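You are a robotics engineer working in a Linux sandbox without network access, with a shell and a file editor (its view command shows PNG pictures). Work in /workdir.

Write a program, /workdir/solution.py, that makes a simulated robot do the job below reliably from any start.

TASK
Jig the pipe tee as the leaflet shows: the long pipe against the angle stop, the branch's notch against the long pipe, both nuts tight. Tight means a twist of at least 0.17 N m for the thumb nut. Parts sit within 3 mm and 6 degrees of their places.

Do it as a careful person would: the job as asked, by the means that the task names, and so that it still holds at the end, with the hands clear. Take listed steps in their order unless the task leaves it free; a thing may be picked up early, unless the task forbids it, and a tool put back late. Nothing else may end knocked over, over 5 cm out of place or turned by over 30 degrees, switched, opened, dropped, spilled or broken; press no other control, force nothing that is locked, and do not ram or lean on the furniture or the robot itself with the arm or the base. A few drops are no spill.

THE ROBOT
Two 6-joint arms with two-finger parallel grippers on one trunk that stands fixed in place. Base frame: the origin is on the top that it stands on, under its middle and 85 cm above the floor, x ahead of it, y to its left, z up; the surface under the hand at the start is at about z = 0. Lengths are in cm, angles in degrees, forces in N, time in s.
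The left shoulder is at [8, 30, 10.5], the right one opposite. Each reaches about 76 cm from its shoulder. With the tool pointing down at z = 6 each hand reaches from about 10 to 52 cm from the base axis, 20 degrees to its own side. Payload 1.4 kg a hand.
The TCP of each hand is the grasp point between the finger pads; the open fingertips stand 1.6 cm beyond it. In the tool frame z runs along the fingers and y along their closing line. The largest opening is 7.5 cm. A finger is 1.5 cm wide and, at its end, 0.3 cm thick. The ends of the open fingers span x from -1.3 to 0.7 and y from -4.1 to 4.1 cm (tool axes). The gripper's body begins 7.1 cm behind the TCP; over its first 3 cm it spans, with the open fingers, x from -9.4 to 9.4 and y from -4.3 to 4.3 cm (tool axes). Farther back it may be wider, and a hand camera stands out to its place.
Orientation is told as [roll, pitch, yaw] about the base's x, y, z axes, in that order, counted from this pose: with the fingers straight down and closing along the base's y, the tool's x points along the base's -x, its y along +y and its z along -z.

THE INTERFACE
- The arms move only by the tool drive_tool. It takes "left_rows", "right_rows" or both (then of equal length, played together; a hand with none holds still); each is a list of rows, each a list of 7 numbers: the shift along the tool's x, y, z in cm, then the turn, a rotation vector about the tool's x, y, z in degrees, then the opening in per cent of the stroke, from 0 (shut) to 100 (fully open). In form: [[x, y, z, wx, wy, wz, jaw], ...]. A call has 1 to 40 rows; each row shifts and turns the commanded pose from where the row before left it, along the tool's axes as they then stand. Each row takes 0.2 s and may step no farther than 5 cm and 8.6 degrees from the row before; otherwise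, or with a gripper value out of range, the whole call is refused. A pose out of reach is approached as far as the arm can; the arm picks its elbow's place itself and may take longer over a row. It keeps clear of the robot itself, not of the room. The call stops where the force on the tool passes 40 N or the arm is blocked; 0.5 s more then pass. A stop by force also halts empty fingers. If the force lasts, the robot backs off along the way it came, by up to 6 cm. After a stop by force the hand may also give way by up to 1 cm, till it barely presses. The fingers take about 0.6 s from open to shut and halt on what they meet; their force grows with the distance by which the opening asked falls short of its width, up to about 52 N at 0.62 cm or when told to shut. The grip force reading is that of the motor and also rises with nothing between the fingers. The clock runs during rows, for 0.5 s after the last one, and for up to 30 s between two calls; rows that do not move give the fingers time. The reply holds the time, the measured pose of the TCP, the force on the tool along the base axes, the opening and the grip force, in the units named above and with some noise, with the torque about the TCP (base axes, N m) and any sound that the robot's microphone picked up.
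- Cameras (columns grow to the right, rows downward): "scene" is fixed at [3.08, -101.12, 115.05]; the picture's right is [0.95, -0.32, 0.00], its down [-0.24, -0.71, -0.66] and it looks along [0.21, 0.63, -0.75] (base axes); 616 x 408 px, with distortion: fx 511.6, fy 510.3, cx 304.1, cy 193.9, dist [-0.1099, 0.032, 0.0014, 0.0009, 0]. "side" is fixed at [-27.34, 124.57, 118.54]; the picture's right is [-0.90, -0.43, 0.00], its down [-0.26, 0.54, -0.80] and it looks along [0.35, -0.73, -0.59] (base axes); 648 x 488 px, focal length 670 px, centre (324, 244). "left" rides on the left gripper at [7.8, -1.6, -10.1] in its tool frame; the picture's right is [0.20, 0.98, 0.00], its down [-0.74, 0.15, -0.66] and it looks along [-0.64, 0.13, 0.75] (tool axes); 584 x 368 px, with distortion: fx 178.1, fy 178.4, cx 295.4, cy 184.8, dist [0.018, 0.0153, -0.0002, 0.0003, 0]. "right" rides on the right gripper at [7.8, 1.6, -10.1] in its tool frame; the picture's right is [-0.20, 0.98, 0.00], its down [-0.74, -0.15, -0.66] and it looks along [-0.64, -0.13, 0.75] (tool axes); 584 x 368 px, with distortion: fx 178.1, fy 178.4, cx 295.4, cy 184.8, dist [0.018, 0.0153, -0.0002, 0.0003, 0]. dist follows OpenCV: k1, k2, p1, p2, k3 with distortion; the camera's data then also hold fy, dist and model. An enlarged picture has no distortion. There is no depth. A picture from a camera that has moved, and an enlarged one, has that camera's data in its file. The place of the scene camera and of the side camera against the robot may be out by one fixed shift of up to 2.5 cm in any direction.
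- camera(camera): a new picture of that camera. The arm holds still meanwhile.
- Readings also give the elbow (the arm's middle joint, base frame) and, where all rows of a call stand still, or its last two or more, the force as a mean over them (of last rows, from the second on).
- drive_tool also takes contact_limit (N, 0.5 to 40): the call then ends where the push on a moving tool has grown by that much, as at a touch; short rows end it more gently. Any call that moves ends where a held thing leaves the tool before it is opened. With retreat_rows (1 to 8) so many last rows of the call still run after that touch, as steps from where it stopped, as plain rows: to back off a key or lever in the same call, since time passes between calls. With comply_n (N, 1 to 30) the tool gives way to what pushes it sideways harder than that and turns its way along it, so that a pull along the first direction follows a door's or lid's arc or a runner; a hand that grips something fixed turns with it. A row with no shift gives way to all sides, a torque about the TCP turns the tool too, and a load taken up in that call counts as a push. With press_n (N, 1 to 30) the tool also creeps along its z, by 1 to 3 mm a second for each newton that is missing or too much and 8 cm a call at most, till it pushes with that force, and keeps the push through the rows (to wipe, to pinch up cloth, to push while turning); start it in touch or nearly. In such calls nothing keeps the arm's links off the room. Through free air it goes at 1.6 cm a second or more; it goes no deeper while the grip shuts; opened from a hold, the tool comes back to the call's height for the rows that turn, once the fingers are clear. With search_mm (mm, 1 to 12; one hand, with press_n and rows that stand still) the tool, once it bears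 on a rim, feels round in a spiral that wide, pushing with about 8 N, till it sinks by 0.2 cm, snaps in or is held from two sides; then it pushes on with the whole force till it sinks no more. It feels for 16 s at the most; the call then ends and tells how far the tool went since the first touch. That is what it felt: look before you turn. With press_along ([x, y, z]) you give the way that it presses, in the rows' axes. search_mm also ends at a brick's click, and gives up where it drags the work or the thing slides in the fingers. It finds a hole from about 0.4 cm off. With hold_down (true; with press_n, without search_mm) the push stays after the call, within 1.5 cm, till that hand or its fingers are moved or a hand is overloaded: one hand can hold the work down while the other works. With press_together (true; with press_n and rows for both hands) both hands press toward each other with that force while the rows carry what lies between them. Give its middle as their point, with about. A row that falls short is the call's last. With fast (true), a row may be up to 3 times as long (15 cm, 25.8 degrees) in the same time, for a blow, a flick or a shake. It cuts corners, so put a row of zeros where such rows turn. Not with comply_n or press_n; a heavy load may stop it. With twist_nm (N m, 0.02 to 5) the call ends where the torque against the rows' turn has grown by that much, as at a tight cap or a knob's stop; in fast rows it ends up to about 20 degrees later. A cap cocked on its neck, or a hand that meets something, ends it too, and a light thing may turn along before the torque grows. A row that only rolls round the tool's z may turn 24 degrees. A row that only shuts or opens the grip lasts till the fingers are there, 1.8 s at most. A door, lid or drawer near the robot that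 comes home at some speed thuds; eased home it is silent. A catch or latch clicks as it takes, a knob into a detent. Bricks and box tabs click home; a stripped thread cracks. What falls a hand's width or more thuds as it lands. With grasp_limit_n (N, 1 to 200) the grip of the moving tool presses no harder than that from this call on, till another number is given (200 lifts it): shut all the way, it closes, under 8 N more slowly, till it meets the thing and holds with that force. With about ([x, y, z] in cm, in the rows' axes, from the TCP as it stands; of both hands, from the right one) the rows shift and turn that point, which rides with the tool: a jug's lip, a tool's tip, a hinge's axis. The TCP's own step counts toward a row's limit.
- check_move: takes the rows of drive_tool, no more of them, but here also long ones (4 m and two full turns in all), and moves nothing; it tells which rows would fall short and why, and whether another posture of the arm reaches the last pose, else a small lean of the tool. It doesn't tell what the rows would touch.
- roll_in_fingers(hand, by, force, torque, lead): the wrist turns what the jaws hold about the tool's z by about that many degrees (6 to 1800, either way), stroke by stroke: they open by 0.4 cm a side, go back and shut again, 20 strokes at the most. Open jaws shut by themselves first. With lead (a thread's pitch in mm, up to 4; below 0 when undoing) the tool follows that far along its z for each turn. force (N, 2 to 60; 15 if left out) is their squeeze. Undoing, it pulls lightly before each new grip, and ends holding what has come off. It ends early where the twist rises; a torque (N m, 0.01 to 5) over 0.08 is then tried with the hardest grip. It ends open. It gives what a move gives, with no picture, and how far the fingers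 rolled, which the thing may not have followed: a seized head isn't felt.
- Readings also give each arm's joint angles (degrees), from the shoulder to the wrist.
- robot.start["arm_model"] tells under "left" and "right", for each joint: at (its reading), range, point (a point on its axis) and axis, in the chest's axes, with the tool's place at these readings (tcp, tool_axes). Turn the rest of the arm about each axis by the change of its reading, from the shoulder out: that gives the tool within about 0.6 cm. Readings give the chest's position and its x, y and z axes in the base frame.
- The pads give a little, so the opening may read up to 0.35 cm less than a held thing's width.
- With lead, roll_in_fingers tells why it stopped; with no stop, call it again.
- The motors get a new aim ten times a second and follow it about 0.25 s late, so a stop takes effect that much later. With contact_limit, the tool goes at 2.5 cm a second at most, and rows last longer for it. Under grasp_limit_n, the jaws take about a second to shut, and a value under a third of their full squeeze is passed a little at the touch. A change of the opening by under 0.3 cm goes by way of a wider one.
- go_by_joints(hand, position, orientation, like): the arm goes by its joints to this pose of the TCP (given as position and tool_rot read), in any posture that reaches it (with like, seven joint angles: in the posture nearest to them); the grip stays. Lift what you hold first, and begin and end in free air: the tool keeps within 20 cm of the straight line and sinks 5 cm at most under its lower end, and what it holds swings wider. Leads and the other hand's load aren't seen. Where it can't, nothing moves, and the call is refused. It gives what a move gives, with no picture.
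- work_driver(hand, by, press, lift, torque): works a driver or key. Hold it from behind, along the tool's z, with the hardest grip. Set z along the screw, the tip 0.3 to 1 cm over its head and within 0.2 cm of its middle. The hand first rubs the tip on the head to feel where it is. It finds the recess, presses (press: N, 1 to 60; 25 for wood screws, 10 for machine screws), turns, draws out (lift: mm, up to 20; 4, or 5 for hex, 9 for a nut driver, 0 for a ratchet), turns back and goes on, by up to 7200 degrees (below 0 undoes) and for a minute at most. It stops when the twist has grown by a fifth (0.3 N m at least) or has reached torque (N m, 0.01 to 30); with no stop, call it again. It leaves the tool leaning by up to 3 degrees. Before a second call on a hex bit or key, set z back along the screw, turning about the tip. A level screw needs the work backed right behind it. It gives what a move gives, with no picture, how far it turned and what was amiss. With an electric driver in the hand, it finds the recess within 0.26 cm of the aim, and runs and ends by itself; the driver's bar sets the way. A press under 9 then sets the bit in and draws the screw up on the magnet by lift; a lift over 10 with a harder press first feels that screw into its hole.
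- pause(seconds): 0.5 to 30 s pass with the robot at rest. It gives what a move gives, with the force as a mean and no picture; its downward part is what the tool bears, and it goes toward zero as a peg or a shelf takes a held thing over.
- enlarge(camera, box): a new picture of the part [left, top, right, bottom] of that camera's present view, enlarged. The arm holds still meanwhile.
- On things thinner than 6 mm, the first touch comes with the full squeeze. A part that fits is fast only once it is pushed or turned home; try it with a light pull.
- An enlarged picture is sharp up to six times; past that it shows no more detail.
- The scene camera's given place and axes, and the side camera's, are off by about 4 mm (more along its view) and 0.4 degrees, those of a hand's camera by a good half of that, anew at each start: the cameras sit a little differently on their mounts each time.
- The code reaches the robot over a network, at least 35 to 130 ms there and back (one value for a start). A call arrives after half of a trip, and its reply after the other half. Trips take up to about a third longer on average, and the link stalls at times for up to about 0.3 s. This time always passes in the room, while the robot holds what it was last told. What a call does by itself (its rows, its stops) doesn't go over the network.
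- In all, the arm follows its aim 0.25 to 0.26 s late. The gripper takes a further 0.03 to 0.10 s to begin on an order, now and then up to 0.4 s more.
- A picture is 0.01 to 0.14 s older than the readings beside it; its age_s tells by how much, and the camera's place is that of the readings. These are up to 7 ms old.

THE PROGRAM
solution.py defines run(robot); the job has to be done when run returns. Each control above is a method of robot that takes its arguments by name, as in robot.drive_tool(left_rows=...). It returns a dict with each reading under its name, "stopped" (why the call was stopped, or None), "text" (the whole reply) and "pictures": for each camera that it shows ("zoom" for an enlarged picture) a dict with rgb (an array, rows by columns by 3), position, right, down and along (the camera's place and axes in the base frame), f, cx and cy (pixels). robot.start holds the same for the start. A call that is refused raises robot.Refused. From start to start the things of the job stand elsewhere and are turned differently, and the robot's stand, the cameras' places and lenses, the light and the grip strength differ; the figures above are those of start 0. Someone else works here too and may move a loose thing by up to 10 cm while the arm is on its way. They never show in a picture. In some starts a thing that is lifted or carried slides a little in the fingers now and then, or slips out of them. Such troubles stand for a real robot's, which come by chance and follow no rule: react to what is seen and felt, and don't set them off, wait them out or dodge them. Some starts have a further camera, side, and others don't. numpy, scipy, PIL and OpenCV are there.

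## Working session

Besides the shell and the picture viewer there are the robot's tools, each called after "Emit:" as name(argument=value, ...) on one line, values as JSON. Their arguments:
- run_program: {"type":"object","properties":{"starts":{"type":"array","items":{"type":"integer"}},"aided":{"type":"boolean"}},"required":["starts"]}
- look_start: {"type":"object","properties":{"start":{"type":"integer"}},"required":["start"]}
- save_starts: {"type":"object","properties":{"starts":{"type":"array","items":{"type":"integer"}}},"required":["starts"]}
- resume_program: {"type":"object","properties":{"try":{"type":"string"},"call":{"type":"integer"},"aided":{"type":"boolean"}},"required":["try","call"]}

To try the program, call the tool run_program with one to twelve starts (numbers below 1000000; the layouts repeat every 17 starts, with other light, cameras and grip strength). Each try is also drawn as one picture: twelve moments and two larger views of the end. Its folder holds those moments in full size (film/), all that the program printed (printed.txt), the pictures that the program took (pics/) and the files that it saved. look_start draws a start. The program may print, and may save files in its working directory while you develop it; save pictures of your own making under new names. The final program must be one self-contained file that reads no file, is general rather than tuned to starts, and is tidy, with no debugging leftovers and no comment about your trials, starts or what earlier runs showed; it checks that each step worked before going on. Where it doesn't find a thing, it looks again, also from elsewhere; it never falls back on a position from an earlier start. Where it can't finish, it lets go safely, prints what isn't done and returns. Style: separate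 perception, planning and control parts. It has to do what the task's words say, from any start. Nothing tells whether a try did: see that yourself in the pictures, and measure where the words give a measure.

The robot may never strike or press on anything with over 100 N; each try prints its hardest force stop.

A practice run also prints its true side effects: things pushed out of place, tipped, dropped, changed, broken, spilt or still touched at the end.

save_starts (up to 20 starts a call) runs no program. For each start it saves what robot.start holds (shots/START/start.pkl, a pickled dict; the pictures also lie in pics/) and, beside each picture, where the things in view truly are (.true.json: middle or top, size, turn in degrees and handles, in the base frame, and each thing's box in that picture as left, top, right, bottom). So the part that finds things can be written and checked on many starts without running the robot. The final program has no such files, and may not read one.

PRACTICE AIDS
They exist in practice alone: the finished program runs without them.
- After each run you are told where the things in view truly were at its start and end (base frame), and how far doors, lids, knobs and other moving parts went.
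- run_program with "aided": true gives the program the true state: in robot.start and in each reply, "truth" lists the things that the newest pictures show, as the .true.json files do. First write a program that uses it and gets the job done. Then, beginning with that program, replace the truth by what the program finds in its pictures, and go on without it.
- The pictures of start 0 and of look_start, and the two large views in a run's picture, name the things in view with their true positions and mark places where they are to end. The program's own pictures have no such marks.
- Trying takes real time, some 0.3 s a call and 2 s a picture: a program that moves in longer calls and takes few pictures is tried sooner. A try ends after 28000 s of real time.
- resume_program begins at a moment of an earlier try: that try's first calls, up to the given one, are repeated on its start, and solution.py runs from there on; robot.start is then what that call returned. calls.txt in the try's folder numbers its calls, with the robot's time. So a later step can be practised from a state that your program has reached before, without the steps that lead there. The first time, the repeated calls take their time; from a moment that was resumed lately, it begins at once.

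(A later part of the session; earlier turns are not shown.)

```bash
cd /workdir && cat src/c_parts.py && cat src/i_control.py
```

```text
PITCH = 5.0           # of the plate's holes
PLATE_HEIGHT = 3.0    # of its top above the table
STUD_HEIGHT = 7.6     # above the plate
THREAD_HEIGHT = 7.0   # where a nut comes to rest on a stud before it is turned
LEAD = 0.125          # of the thread
STUDS = ((2.5, -7.5), (7.5, -7.5))
HOLES = [at for at in itertools.product(PITCH * (np.arange(4) - 1.5), PITCH * (np.arange(6) - 2.5)) if at not in STUDS]
PEG_LENGTH, SHANK_LENGTH = 1.2, 2.6
PIPE_RADIUS, BORE_RADIUS = 1.685, 1.4
PIPE_HEIGHT = 1.2 + PIPE_RADIUS * np.sqrt(2)  # of a pipe's axis above the foot of its vee block
LONG_LENGTH, BRANCH_LENGTH = 24.5, 11.8
TONGUE_GAP = np.sqrt(PIPE_RADIUS ** 2 - BORE_RADIUS ** 2)  # from the tips of the notch to the axis of the long pipe
CLAMP_HEIGHT = PIPE_HEIGHT + PIPE_RADIUS + 1.05  # of the clamp's top above the plate


def plate_shape():
    """The fixture plate, from the middle of its top; the studs stand towards +x and -y."""
    shape = Shape(0.3)
    shape.chamfer = 0.08
    for x, y in HOLES:
        shape.add_circle(0.81, -shape.chamfer, x, y, dark_inside=True)
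    for side in (-1, 1):
        shape.add_edge([side * 10, -15, 0], [side * 10, 15, 0], side * X, 0.5)
        shape.add_edge([-10, side * 15, 0], [10, side * 15, 0], side * Y, 0.5)
    for x, y in STUDS:
        shape.add_solid(drum(0.45, 0, STUD_HEIGHT, x, y), painted=False)
    return shape


def plate_marks_shape():
    """What tells one end of the plate from the other: the studs, and the holes opposite them."""
    shape = Shape(0.3)
    for x, y in STUDS:
        shape.add_rod(0.4, 0, STUD_HEIGHT, x, y, painted=False)
        shape.add_circle(0.81, 0, -x, -y, dark_inside=True)
    return shape


def board_shape():
    """A wooden board, from the middle of its top."""
    shape = Shape(0.6)
    outline = [(-10, 0), (10, 0), (10, -1.5), (-10, -1.5)]
    shape.add_prism(outline, [outline], 13, Y)
    top = shape.points[:, 2] > -0.01
    shape.points, shape.tangents, shape.outward = shape.points[top], shape.tangents[top], shape.outward[top]
    return shape


def vee_shape():
    """A vee block, from the middle of its underside, long along x."""
    shape = Shape()
    half = [(3.64, 0), (3.64, 2.97), (1.8, 2.97), (0, 1.19)]
    other = [(-u, z) for u, z in half]
    shape.add_prism(half + other[-2::-1], [half + [(0, 0)], other + [(0, 0)]], 1.385, Y)
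    for x in (-2.5, 2.5):
        shape.add_solid(drum(0.78, -PEG_LENGTH, 0, x), painted=False)
    return shape


def stop_shape():
    """The angle stop, from the underside between its holes, long along x, its wall towards -y."""
    shape = Shape()
    foot = [(1.66, 0), (1.66, 1.18), (-2.45, 1.18), (-2.45, 0)]
    wall = [(-1.71, 0), (-1.71, 4.6), (-2.45, 4.6), (-2.45, 0)]
    shape.add_prism(foot[:2] + [(-1.71, 1.18)] + wall[1:], [foot, wall], 3.64, X)
    for x in (-2.5, 2.5):
        shape.add_circle(0.8, 1.18, x)
    return shape


def pin_shape():
    """A locking pin, from its tip."""
    shape = Shape(0.12)
    shape.add_rod(0.97, 2.95, 5.45)
    shape.add_solid(Solid(np.r_[ring(0.97, 5.45), ring(0.8, 5.6)]))
    shape.add_rod(1.1, SHANK_LENGTH, 2.95, painted=False)
    shape.add_rod(0.795, 0.0, SHANK_LENGTH, painted=False)
    for radius, z in ((0.8, 5.6), (0.97, 2.95), (1.1, 2.95), (1.1, SHANK_LENGTH), (0.795, 0.1)):
        shape.add_circle(radius, z)
    return shape


def nut_shape():
    """A thumb nut, from the underside of its collar."""
    shape = Shape(0.12)
    shape.add_rod(1.25, 0.48, 1.52)
    shape.add_solid(Solid(np.r_[ring(1.25, 1.52), ring(1.18, 1.6)]))
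    shape.add_rod(0.78, 0.0, 0.48)
    for radius, z in ((1.18, 1.6), (0.45, 1.6), (1.25, 1.52), (1.24, 0.48), (0.78, 0.0), (0.45, 0.0)):
        shape.add_circle(radius, z)
    return shape


def clamp_shape():
    """The bridge clamp, from the middle of its top, long along x, with two teeth below."""
    shape = Shape()
    bar = [(-3.7, 0), (3.7, 0), (3.7, -1), (-3.7, -1)]
    shape.add_prism(bar, [bar], 1.1, Y)
    for side in (-1, 1):
        tooth = [(side * 0.73, -1), (side * 1.92, -2.12), (side * 1.97, -1)]
        shape.add_prism(tooth, [tooth], 1.1, Y)
        shape.add_circle(0.47, 0, side * 2.5)
    return shape


class Wall:
    """The wall of a pipe, from its middle, along z. A notch is at +z, with its two tongues towards +x and -x."""

    def __init__(self, length, notched):
        self.end, self.notched = length / 2, notched

    def top(self, points):
        """Where the wall ends on the side of each point."""
        across = BORE_RADIUS * unit(points[..., :2])[..., 0]
        return self.end - self.notched * (np.sqrt(PIPE_RADIUS ** 2 - across ** 2) - TONGUE_GAP)

    def blocks(self, eye, points, margin=-0.03):
        sight = eye - points
        run = np.maximum(norm(sight[:, :2]) ** 2, 1e-9)
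        middle = -np.sum(points[:, :2] * sight[:, :2], 1) / run
        blocked = np.zeros(len(points), bool)
        for radius, side in itertools.product((BORE_RADIUS - margin, PIPE_RADIUS + margin), (-1, 1)):
            square = middle ** 2 + (radius ** 2 - norm(points[:, :2]) ** 2) / run
            share = middle + side * np.sqrt(np.maximum(square, 0))
            crossing = points + share[:, None] * sight
            within = (crossing[:, 2] > -self.end - margin) & (crossing[:, 2] < self.top(crossing) + margin)
            blocked |= (square > 0) & (share > 0) & within
        return blocked


def pipe_shape(wall):
    shape = Shape(0.4)
    shape.screens = [wall]
    shape.add_rod(PIPE_RADIUS, -wall.end, wall.top(Y))
    for radius in (BORE_RADIUS, PIPE_RADIUS):
        near, far = ring(radius, -wall.end, count=72), ring(radius, 0, count=72)
        far[:, 2] = wall.top(far)
        for rim in (near, far):
            shape.add_samples(rim, np.roll(rim, -1, 0) - np.roll(rim, 1, 0))
    if wall.notched:
        shape.add_solid(Solid(np.r_[far[::3], ring(PIPE_RADIUS, wall.end - PIPE_RADIUS, count=24)]))
    return shape


class Gripper:
    """The hand in the tool's frame: solids that hide things, and points that have to stay clear of things."""

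    END = 1.6
    STROKE = 7.5
    # Cuts through a finger: z, x of its back as it is seen and as it bears on things, x of its front, thickness.
    CUTS = np.array([(END, -0.5, -0.7, 0.6, 0.3), (-0.6, -2.0, -2.8, 0.75, 0.65), (-4.2, -5.2, -6.3, 1.3, 2.3),
                     (-6.0, -9.4, -9.4, 1.5, 2.7)])
    BODY = (box((-9.4, 2.0), (-4.4, 4.4), (-8.5, -6.0)), drum(3.3, -24.0, -8.5, -4.4))

    def __init__(self):
        rows = []  # x, y, z, the finger's side, and the clearance that the point needs
        for z in (1.6, 1.2, 0.7, 0.1, -0.6, -1.3, -2.0, -2.8, -3.6, -4.4, -5.2, -6.0):
            x0, x1, thickness = (np.interp(-z, -self.CUTS[:, 0], self.CUTS[:, i]) for i in (2, 3, 4))
            for x in np.linspace(x0, x1, int(np.clip((x1 - x0) / 0.6, 2, 7)) + 1):
                for y, side in itertools.product((0, thickness) if x in (x0, x1) else (thickness,), (-1, 1)):
                    rows.append((x, side * y, z, side, 0.4 * ramp(-z, 2.0, 6.0)))
        palm = lattice(np.linspace(-9.4, 2, 8), np.linspace(-4.4, 4.4, 7), [-6.8])
        camera = lattice((6.0, 7.7, 9.4), (-3, -1, 1, 3), (-8.7, -11.7))
        wrist = np.concatenate([ring(4.0, z, -4.4, count=8) for z in (-10, -14, -19, -24)])
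        rows += [(*point, 0, 1.0) for point in np.r_[palm, camera, wrist]]
        self.shut, self.sides, self.allowance = (np.array(rows)[:, columns] for columns in (slice(3), 3, 4))

    def points(self, opening):
        return self.shut + np.multiply.outer(np.multiply.outer(opening, self.sides / 2), Y)

    def solids(self, opening):
        solids = list(self.BODY)
        for side in (-1, 1):
            cuts = [lattice((x0, x1), side * (opening / 2 + np.array([0, thickness])), [z])
                    for z, x0, _, x1, thickness in self.CUTS]
            solids += [Solid(np.r_[a, b]) for a, b in zip(cuts, cuts[1:])]
        return solids


GRIPPER = Gripper()
PLATE, PLATE_MARKS, BOARD = plate_shape(), plate_marks_shape(), board_shape()


class Kind:
    """A type of part: how it looks, which turns leave it the same, how it can rest and how it can be held.

    A grip is (point between the pads, closing line, width, how far the fingertips reach past the point, cost).
    Lookalikes are turns that only a close look tells apart.
    """

    def __init__(self, name, shape, colour, mass, symmetries, ups, grips, lookalikes=(np.eye(4),)):
        self.name, self.shape, self.colour, self.mass = name, shape, colour, mass
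        self.symmetries, self.grips, self.lookalikes = np.array(symmetries), grips, lookalikes
        self.is_pipe, self.is_round = colour == "steel", len(symmetries) > 2
        self.convincing = 0.33 if self.is_pipe else 0.27  # the least merit of a fit that shows it where it is expected
        self.middle = (shape.corners.min(0) + shape.corners.max(0)) / 2
        self.rests = [frame(turn_between(up, Z), -(shape.corners @ unit(up)).min() * Z) for up in ups]

    def __repr__(self):
        return self.name

    def grasps(self):
        """Tool poses in the part's frame, each with its width and its cost."""
        found = []
        for (point, closing, width, depth, cost), side in itertools.product(self.grips, (-1, 1)):
            first = unit(np.cross(closing, Y if abs(closing[1]) < 1e-3 else X if abs(closing[2]) > 0.5 else Z))
            for along in rotations(closing, np.arange(0, 360, 7.5) * DEG) @ first:
                axes = np.c_[np.cross(side * closing, along), side * closing, along]
                tool = frame(axes, point + (depth - Gripper.END) * along)
                points = apply(tool, GRIPPER.points(width + 0.1))
                room = np.min([solid.distance(points) for solid in self.shape.solids], 0)
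                if np.all(room > np.where(GRIPPER.sides, 0.0, 0.7)):
                    found.append((tool, width, cost))
        return tuple(np.array(column) for column in zip(*found))

    def attitudes(self):
        """The turns in which it may lie, finely enough for a search."""
        step = 15 / 2 ** int(np.log2(max(norm(self.shape.corners - self.middle).max() / 2.8, 1)))
        found = np.zeros((0, 4, 4))
        for rest, yaw in itertools.product(self.rests, np.arange(0, 360, step)):
            turn = spin(Z, yaw) @ frame(rest[:3, :3])
            if not np.any(np.abs(found[:, None] - turn @ self.symmetries).max((2, 3)) < 0.01):
                found = np.r_[found, [turn]]
        return found

    def unlike(self, poses, other):
        """How far, at the most, its corners lie apart between each of the poses and the other."""
        corners = self.region(np.eye(4), 0.0)
        twins = apply(other @ self.symmetries, corners)
        return norm(apply(poses, corners)[..., None, :, :] - twins).max(-1).min(-1)

    def laid_flat(self, pose):
        """The pose, turned into the nearest way of resting on something level if that is close."""
        ups = np.concatenate([rest[2, :3] @ self.symmetries[:, :3, :3] for rest in self.rests]) @ pose[:3, :3].T
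        up = ups[np.argmax(ups[:, 2])]
        if abs(up @ pose[:3, 2]) < 0.01 and self.is_pipe:
            up = unit(Z - pose[:3, 2] * pose[2, 2])
        limit = min(5 * DEG, 0.5 / norm(self.shape.corners - self.middle).max())
        return swung(pose, apply(pose, self.middle), turn_between(up, Z)) if up[2] > np.cos(limit) else pose

    def region(self, pose, margin):
        """The corners of a box around a part."""
        return apply(pose, lattice(*zip(self.shape.corners.min(0) - margin, self.shape.corners.max(0) + margin)))

    def stiffness(self, pose, ends_in_view=True):
        """An information matrix that keeps a fit from the motions that the pictures do not show."""
        blind = self.is_pipe and not ends_in_view
        return prior_information((99, 99, 0.01 if blind else 99, 999, 999,
                                  0.01 if blind or self.is_round else 999), pose)

    def nearest(self, pose, other):
        """Of the poses that look the same as pose, the one nearest to the other."""
        twins = pose @ self.symmetries
        return twins[np.argmin(gap(twins, other)[1])]


HALF_TURNS, ALL_TURNS = spin(Z, [0, 180]), spin(Z, np.arange(0, 360, 15))
STOP = Kind("angle stop", stop_shape(), "orange", 0.15, [np.eye(4)], [Z, Y, X, -X, (0, -0.68, -0.73)],
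            [((x, -2.1, 3.2), Y, 0.8, 0.9, 0.3 * abs(x)) for x in (-2.2, 0, 2.2)]
            + [((x, 0.6, 0.6), Z, 1.2, 0.7, 0.3 * abs(x)) for x in (-2.2, 0, 2.2)]
            + [((x, -2.1, 2.9), Y, 0.8, 0.3, 2.0) for x in (-3.1, 3.1)]
            + [((x, -0.2, 0.6), Z, 1.2, 0.3, 2.0) for x in (-3.1, 3.1)])
PIN = Kind("locking pin", pin_shape(), "red", 0.05, ALL_TURNS, [Z, X, -Z],
           [((0, 0, 4.3), Y, 1.92, 0.9, 0.0), ((0, 0, 4.4), Y, 1.92, 0.5, 0.6)])
VEE = Kind("vee block", vee_shape(), "blue", 0.18, HALF_TURNS, [Z, Y, X, -Z],
           [((0, 0, 0.9), Y, 2.8, 0.35, 0.0), ((2.6, 0, 1.7), Y, 2.8, 0.8, 0.3), ((2.8, 0, 2.3), Y, 2.8, 0.5, 1.0),
            ((2.5, 0, 0.9), Z, 4.2, 0.6, 0.0), ((0, 0.9, 1.1), Z, 2.35, 0.2, 2.5)])
LONG_PIPE = Kind("long pipe", pipe_shape(Wall(LONG_LENGTH, False)), "steel", 0.5,
                 np.r_[ALL_TURNS, spin(X, 180) @ ALL_TURNS], [X],
                 [((0, 0, z), Y, 2 * PIPE_RADIUS, 0.8, 0.6 * z) for z in (0, 1.5)])
BRANCH = Kind("branch pipe", pipe_shape(Wall(BRANCH_LENGTH, True)), "steel", 0.23, HALF_TURNS,
              [X, (1, 1, 0), Y, (-1, 1, 0), Z],
              [((0, 0, z), turn[:3, 1], 2 * PIPE_RADIUS, 0.8, 0.3 * abs(z + 0.3))
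               for z in (-3.8, -0.3, 2.0) for turn in ALL_TURNS[:12]],
              np.r_[ALL_TURNS[:12:2], spin(X, 180) @ ALL_TURNS[:12:2]])
CLAMP = Kind("bridge clamp", clamp_shape(), "yellow", 0.06, HALF_TURNS, [Z, (0.42, 0, 0.91), -Z, Y, X],
             [((0, 0, -0.5), Y, 2.2, 0.25, 0.5), ((1.5, 0, -0.6), Y, 2.2, 0.5, 0.0), ((1.6, 0, -0.5), Y, 2.2, 0.2, 1.0),
              ((0, 0, -0.3), Y, 2.2, 0.12, 2.0), ((1.55, 0, -1.1), Y, 2.2, 0.3, 1.0),
              ((0, 0, -0.5), Z, 1.0, 0.5, 0.0), ((3.0, 0, -0.5), Z, 1.0, 0.5, 0.5)])
NUT = Kind("thumb nut", nut_shape(), "brass", 0.04, ALL_TURNS, [Z, -Z, X],
           [((0, 0, 1.05), Y, 2.48, 0.55, 0.0), ((0, 0, 0.65), Y, 2.48, 0.45, 1.0)])
KINDS = (STOP, VEE, PIN, CLAMP, NUT, LONG_PIPE, BRANCH)  # the plainest to see first


class Step:
    """One line of the leaflet: a kind of part, its seat in the plate's frame, the height above the seat at which it
    meets its holes or guides, and the way (if any) that it is then slid against its neighbour."""

    def __init__(self, name, kind, seat, entry, slide=np.zeros(3)):
        self.name, self.kind, self.seat, self.entry, self.slide = name, kind, seat, entry, slide

    def miss(self, plate, pose):
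        """How far a pose is off the seat: the shift of its middle, and its turn about the part's axes in degrees."""
        seat = plate @ self.seat
        twin = self.kind.nearest(pose, seat)
< truncated lines 300-331 >
... def __init__(self, kind, pose):
        self.kind, self.pose = kind, pose
        self.step = None  # the step that it has been seated for

    @property
    def middle(self):
        return apply(self.pose, self.kind.middle)

    def solids(self):
        return [solid.at(self.pose) for solid in self.kind.shape.solids]


class Scene:
    """What is known to stand on the table."""

    def __init__(self, plate):
        self.plate = plate
        self.boards, self.parts = [], []
        self.furniture = []  # solids where a hand has met something outside the work area

    def slabs(self):
        """The plate and the boards as solids."""
        return ([box((-10, 10), (-15, 15), (-PLATE_HEIGHT, 0)).at(self.plate)]
                + [box((-10, 10), (-13, 13), (-board[2, 3], 0)).at(board) for board in self.boards])

    def uprights(self, without=None):
        """The studs and the parts as solids."""
        return ([stud.at(self.plate) for stud in PLATE.solids]
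                + [solid for part in self.parts if part is not without for solid in part.solids()])

    def over_plate(self, points, margin=0.0):
        return np.all(np.abs(apply(inverse(self.plate), points)[..., :2]) < np.add((10, 15), margin), -1)

    def move_plate(self, motion):
        """The plate has been pushed, and with it what stands on it."""
        for part in self.parts:
            if self.over_plate(part.middle):
                part.pose = motion @ part.pose
        self.plate = motion @ self.plate

    def settled(self, part):
        """A part's pose without the small errors that would have it float or sink, if it lies flat on something."""
        pose = part.kind.laid_flat(part.pose)
        feet = [min(apply(pose, solid.corners)[:, 2].min() for solid in solids)
                for solids in (part.kind.shape.solids, part.kind.shape.painted)]
        error = min((foot - level for foot in feet for level in self.levels(part.middle, 3.0)), key=abs)
        return moved(pose, -error * Z) if -0.9 < error < 0.6 else pose

    def levels(self, point, reach):
        """The heights of the surfaces within reach of a point."""
        away = [(slab.distance(np.r_[point[:2], slab.high[2] - reach]), slab.high[2]) for slab in self.slabs()]
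        table = [] if any(distance < -0.99 * reach for distance, _ in away) else [0.0]
        return table + [top for distance, top in away if distance < reach]


# ============================================================================
# Control
# ============================================================================

class Link:
    """The robot's controls, with the latest readings."""

    def __init__(self, robot):
        self.robot, self.readings = robot, dict(robot.start)
        self.cameras = dict(robot.start["pictures"])

    def call(self, control, **arguments):
        try:
            reply = getattr(self.robot, control)(**arguments)
        except self.robot.Refused as refusal:
            raise Trouble(f"{control} was refused: {refusal}") from None
        self.readings.update(reply)
        return reply

    def picture(self, camera, pose=None, points=None):
        """A new picture; with points, enlarged to the part that shows them from the camera's pose."""
        first = self.cameras[camera]
        size = np.array(first["rgb"].shape[1::-1])
        if points is not None:
            local = apply(inverse(told_pose(first) if pose is None else pose), points)
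            local[:, 2] = np.maximum(local[:, 2], 0.3 * norm(local[:, :2]) + 0.1)
            distortion = np.array(first.get("dist", np.zeros(5)), float)
            pixels = cv2.projectPoints(local, np.zeros(3), np.zeros(3), camera_matrix(first), distortion)[0][:, 0]
            low, high = np.clip(pixels.min(0), 0, size), np.clip(pixels.max(0), 0, size)
            extent = size * np.clip(((high - low) / size).max(), 0.17, 1)
            if extent[0] < 0.85 * size[0]:
                corner = np.clip((low + high - extent) / 2, 0, size - extent)
                box_ = [int(value) for value in np.r_[corner, corner + extent]]
                return self.call("enlarge", camera=camera, box=box_)["pictures"]["zoom"]
        return self.call("camera", camera=camera)["pictures"][camera]


class Arm:
    """One arm with its hand and camera. Poses are true poses in the world frame."""

    def __init__(self, link, hand):
        start = link.readings
        self.link, self.hand = link, hand
        self.kinematics = Kinematics(start["arm_model"][hand], np.array(start["chest position"]))
        self.calibration = Calibration(self.kinematics)
        self.mount = inverse(reading_pose(start, hand)) @ told_pose(link.cameras[hand])
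        self.view = View(link.cameras[hand], self.mount, GRIPPER.solids(GRIPPER.STROKE))
        shoulder, elbow = self.kinematics.points[1:3]
        along = frame(turn_between(Z, elbow - shoulder), shoulder)
        self.upper_arm = drum(4.5, -4, norm(elbow - shoulder) + 4).at(along)
        self.jaw = GRIPPER.STROKE  # the opening that is asked for
        self.partner, self.parked, self.calibrated = None, False, False
        self.misses = 0  # how many pictures in a row have not shown the plate where it should be
        self.held = self.hold = None  # the part in the fingers, and its pose in the tool's frame

    def reading(self, name):
        return np.array(self.link.readings[f"{self.hand}_{name}"])

    @property
    def load(self):
        return self.held.kind.mass if self.held else 0.0

    @property
    def joints(self):
        return self.kinematics.solve(reading_pose(self.link.readings, self.hand))[0]

    @property
    def tool(self):
        return self.forward(self.joints)

    @property
    def camera(self):
        return self.tool @ self.calibration.camera_seat @ self.mount

    def forward(self, joints):
        return self.calibration.tool(joints, self.load)

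    def shoulder(self, joints):
        """The displacement of the upper arm from the model's reference posture."""
        calibration = self.calibration
        return calibration.stand(calibration.values) @ self.kinematics.links(joints + calibration.values[:6])[1]

    def solve(self, tools):
        return self.calibration.joints(tools, self.load)

    def outline(self):
        """Points of the hand and of what it holds in the tool's frame, and the clearance that each needs."""
        if not self.held:
            return GRIPPER.points(self.jaw), GRIPPER.allowance
        skin = apply(self.hold, self.held.kind.shape.skin)
        return np.r_[GRIPPER.points(self.reading("opening")), skin], np.r_[GRIPPER.allowance, np.zeros(len(skin))]

    def obstacles(self, with_hand):
        """The robot's own solids that this hand has to keep clear of."""
        other = self.partner
        pillars = [drum(4.5, 0, 13, *self.calibration.base[:2]), drum(13, 0, 45, *other.calibration.base[:2])]
        trunk = apply(self.calibration.stand(self.calibration.values), np.zeros(3))[:2]
        pillars += [drum(5.5, 0, 10, *trunk), drum(2.5, 10, 45, *trunk)]
        return pillars + with_hand * [Solid(apply(other.tool, GRIPPER.points(GRIPPER.STROKE)[::7]))]

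    def play(self, rows, **options):
        """Play rows of shifts and turns, with the opening that is asked for; tells why that was stopped, if it was."""
        rows = np.c_[rows, np.full(len(rows), 100 * self.jaw / GRIPPER.STROKE)].tolist()
        return self.link.call("drive_tool", **{self.hand + "_rows": rows}, **options)["stopped"]

    def drive(self, tools, **options):
        """Move through the poses, one row each; tells why the move was stopped, if it was."""
        corners = self.kinematics.forward(np.r_[[self.joints], self.solve(np.asarray(tools))[0]])
        readings = np.concatenate([corners[:1], *(stepped(a, b, 4.8, 8.4) for a, b in zip(corners, corners[1:]))])
        rows = difference(inverse(readings[:-1]) @ readings[1:], np.eye(4)) / [1, 1, 1, DEG, DEG, DEG]
        for first in range(0, len(rows), 40):
            stopped = self.play(rows[first:first + 40], **options)
            self.check_grip(stopped)
            if stopped and "passed its limit" in stopped:
                raise Bumped(self.hand, self.contact_point())
            if stopped:
                return stopped
        return None

    def contact_point(self):
        """The point of the hand, or of what it holds, that best explains the force and the torque on it."""
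        points = apply(self.tool, self.outline()[0])
        moments = np.cross(points - self.tool[:3, 3], self.reading("contact_force")) / 100
        return points[np.argmin(norm(moments - self.reading("moment")))]

    def check_grip(self, stopped):
        """Raise Dropped if the fingers have closed on nothing where they held a part."""
        if self.held and stopped and "left the tool" in stopped:
            self.still(3)
        if self.held and self.reading("opening") < 0.3:
            part = self.held
            part.pose, self.held = self.tool @ self.hold, None
            raise Dropped(part)

    def line(self, goal, stride=1.5, **options):
        """Move straight to the goal, by at most stride a row."""
        return self.drive(stepped(self.tool, goal, stride), **options)

    def heading(self, tool):
        x, y, _ = tool[:3, 3] - self.calibration.base
        return np.arctan2(y, x)

    def park(self, scene):
        """Draw the arm in and turn it aside, out of the way of the other arm."""
        if not self.parked:
            self.travel(scene, tucked(self, self.heading(self.tool)))
            self.travel(scene, tucked(self, np.sign(self.kinematics.base[1]) * 80 * DEG))
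            self.parked = True

    def visit(self, scene, joints):
        """Take a posture in the work area, with the other arm out of the way."""
        self.partner.park(scene)
        if self.parked:
            self.parked = False
            self.travel(scene, tucked(self, self.heading(self.forward(joints))))
        self.travel(scene, joints)

    def travel(self, scene, joints):
        """Go to a posture through free air."""
        for _ in range(2):
            stopped = self.drive(plan_path(Space(scene, self), joints)[1:])
            distance, angle = gap(self.tool, self.forward(joints))
            if distance < 2 and angle < 5:
                return
        raise Trouble(f"the {self.hand} hand did not get to its goal ({stopped})")

    def still(self, count=1, **options):
        """Play rows that leave the tool where it is."""
        self.play(np.zeros((count, 6)), **options)

    def open(self, opening):
        self.jaw = float(np.clip(opening, 0, GRIPPER.STROKE))
        self.still()

    def shut(self, width, force):
        """Shut the fingers on something of a width; tells whether they stop at about that."""
        self.jaw = 0.0
        self.still(grasp_limit_n=force)
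        for _ in range(3):
            before = self.reading("opening")
            if before < width - 0.02:
                break
            self.still(2)
            if abs(self.reading("opening") - before) < 0.04:
                break
        note("width", self.reading("opening"), width)
        return -0.5 < self.reading("opening") - width < 0.35

    def alight(self, goal, way=Z, tolerance=0.07):
        """Come to a pose exactly: always from the same side, so that the joints' friction leaves the same lag."""
        for turn in range(4):
            miss = difference(goal, self.tool)
            if norm(np.cross(miss[:3], way)) < tolerance and abs(miss[:3] @ way) < 0.25 and norm(miss[3:]) < 0.6 * DEG:
                break
            aim = nudge(goal, -0.35 * miss) if norm(miss[:3]) < 0.3 and turn else goal
            back = moved(aim, 0.8 * way)
            self.drive(stepped(self.tool, back, 1.0) + [back] + stepped(back, aim, 0.3))
            note("alight", difference(goal, self.tool) / [1, 1, 1, DEG, DEG, DEG])

    def feel(self, goal, force):
        """Move slowly towards a goal until something firm is in the way; gives the distance that is left."""
        way = unit(goal[:3, 3] - self.tool[:3, 3])
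        left = np.inf
        for _ in range(4):
            before, stopped = left, self.line(goal, 0.4, contact_limit=force)
            left = (goal[:3, 3] - self.tool[:3, 3]) @ way
            note("feel", "%.2f" % left, self.reading("contact_force"), bool(stopped))
            if left < (0.1 if stopped else 0.25) or left > before - 0.12:
                break
        return left

    def look(self, points=None):
        picture = self.link.picture(self.hand, self.camera, points)
        hand = [solid.at(self.tool) for solid in GRIPPER.solids(self.reading("opening"))]
        return View(picture, self.camera, hand + [self.upper_arm.at(self.shoulder(self.joints))])

    def tour(self, scene, targets, count, seed=0, heights=(13, 20), front=None):
        """Take postures from which the hand's camera sees the targets, and give a view from each."""
        for joints in plan_views(Space(scene, self), targets, count, seed, heights, front):
            try:
                self.visit(scene, joints)
            except Dropped:
                raise
            except Trouble:
                note("tour", __import__("sys").exc_info()[1])
                continue
            yield self.look(targets)

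    def sight_plate(self, scene, view):
        """Improve the calibration by a picture of the plate; gives the view with its camera's pose put right."""
        tool = self.tool @ self.calibration.camera_seat
        hiders = [solid for part in scene.parts if part is not self.held for solid in part.solids()]
        if self.held:
            hiders += [solid.at(self.tool @ self.hold) for solid in self.held.kind.shape.solids]
        fit = fit_plate(view, scene.plate, tool, hiders)
        if fit.count > 150 and fit.support < (0.45 if self.calibrated else 0.85) or not self.calibration.sightings:
            rival = search_plate(view, scene.plate, tool, hiders, *((0, 21) if self.calibrated else ()))
            fit = rival if rival.support > max(fit.support, 0.55) else fit
        note("plate", self, view, fit)
        seen = scene.plate @ inverse(fit.pose) @ tool
        error = difference(tool, seen)
        if not self.calibrated:
            if fit.support < 0.55 or fit.count < 150 or self.calibration.sightings and norm(error[:2]) > 3.2:
                return None
        elif fit.support < (0.45 if norm(error[3:5]) < 1.5 * DEG else 0.62) or fit.count < 40:
            self.misses += fit.support < 0.45 and fit.count > 25
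            return None
        elif fit.count > 100 and (norm(error[:2]) > 0.9 or abs(error[5]) > 1.8 * DEG):
            scene.move_plate(nudge(seen, error * [1, 1, 0, 0, 0, 1]) @ inverse(seen))
            raise Trouble("the fixture plate has been pushed")
        self.misses = 0
        self.calibration.learn(self.joints, self.load, seen, fit.information)
        return view.placed(self.camera)
```

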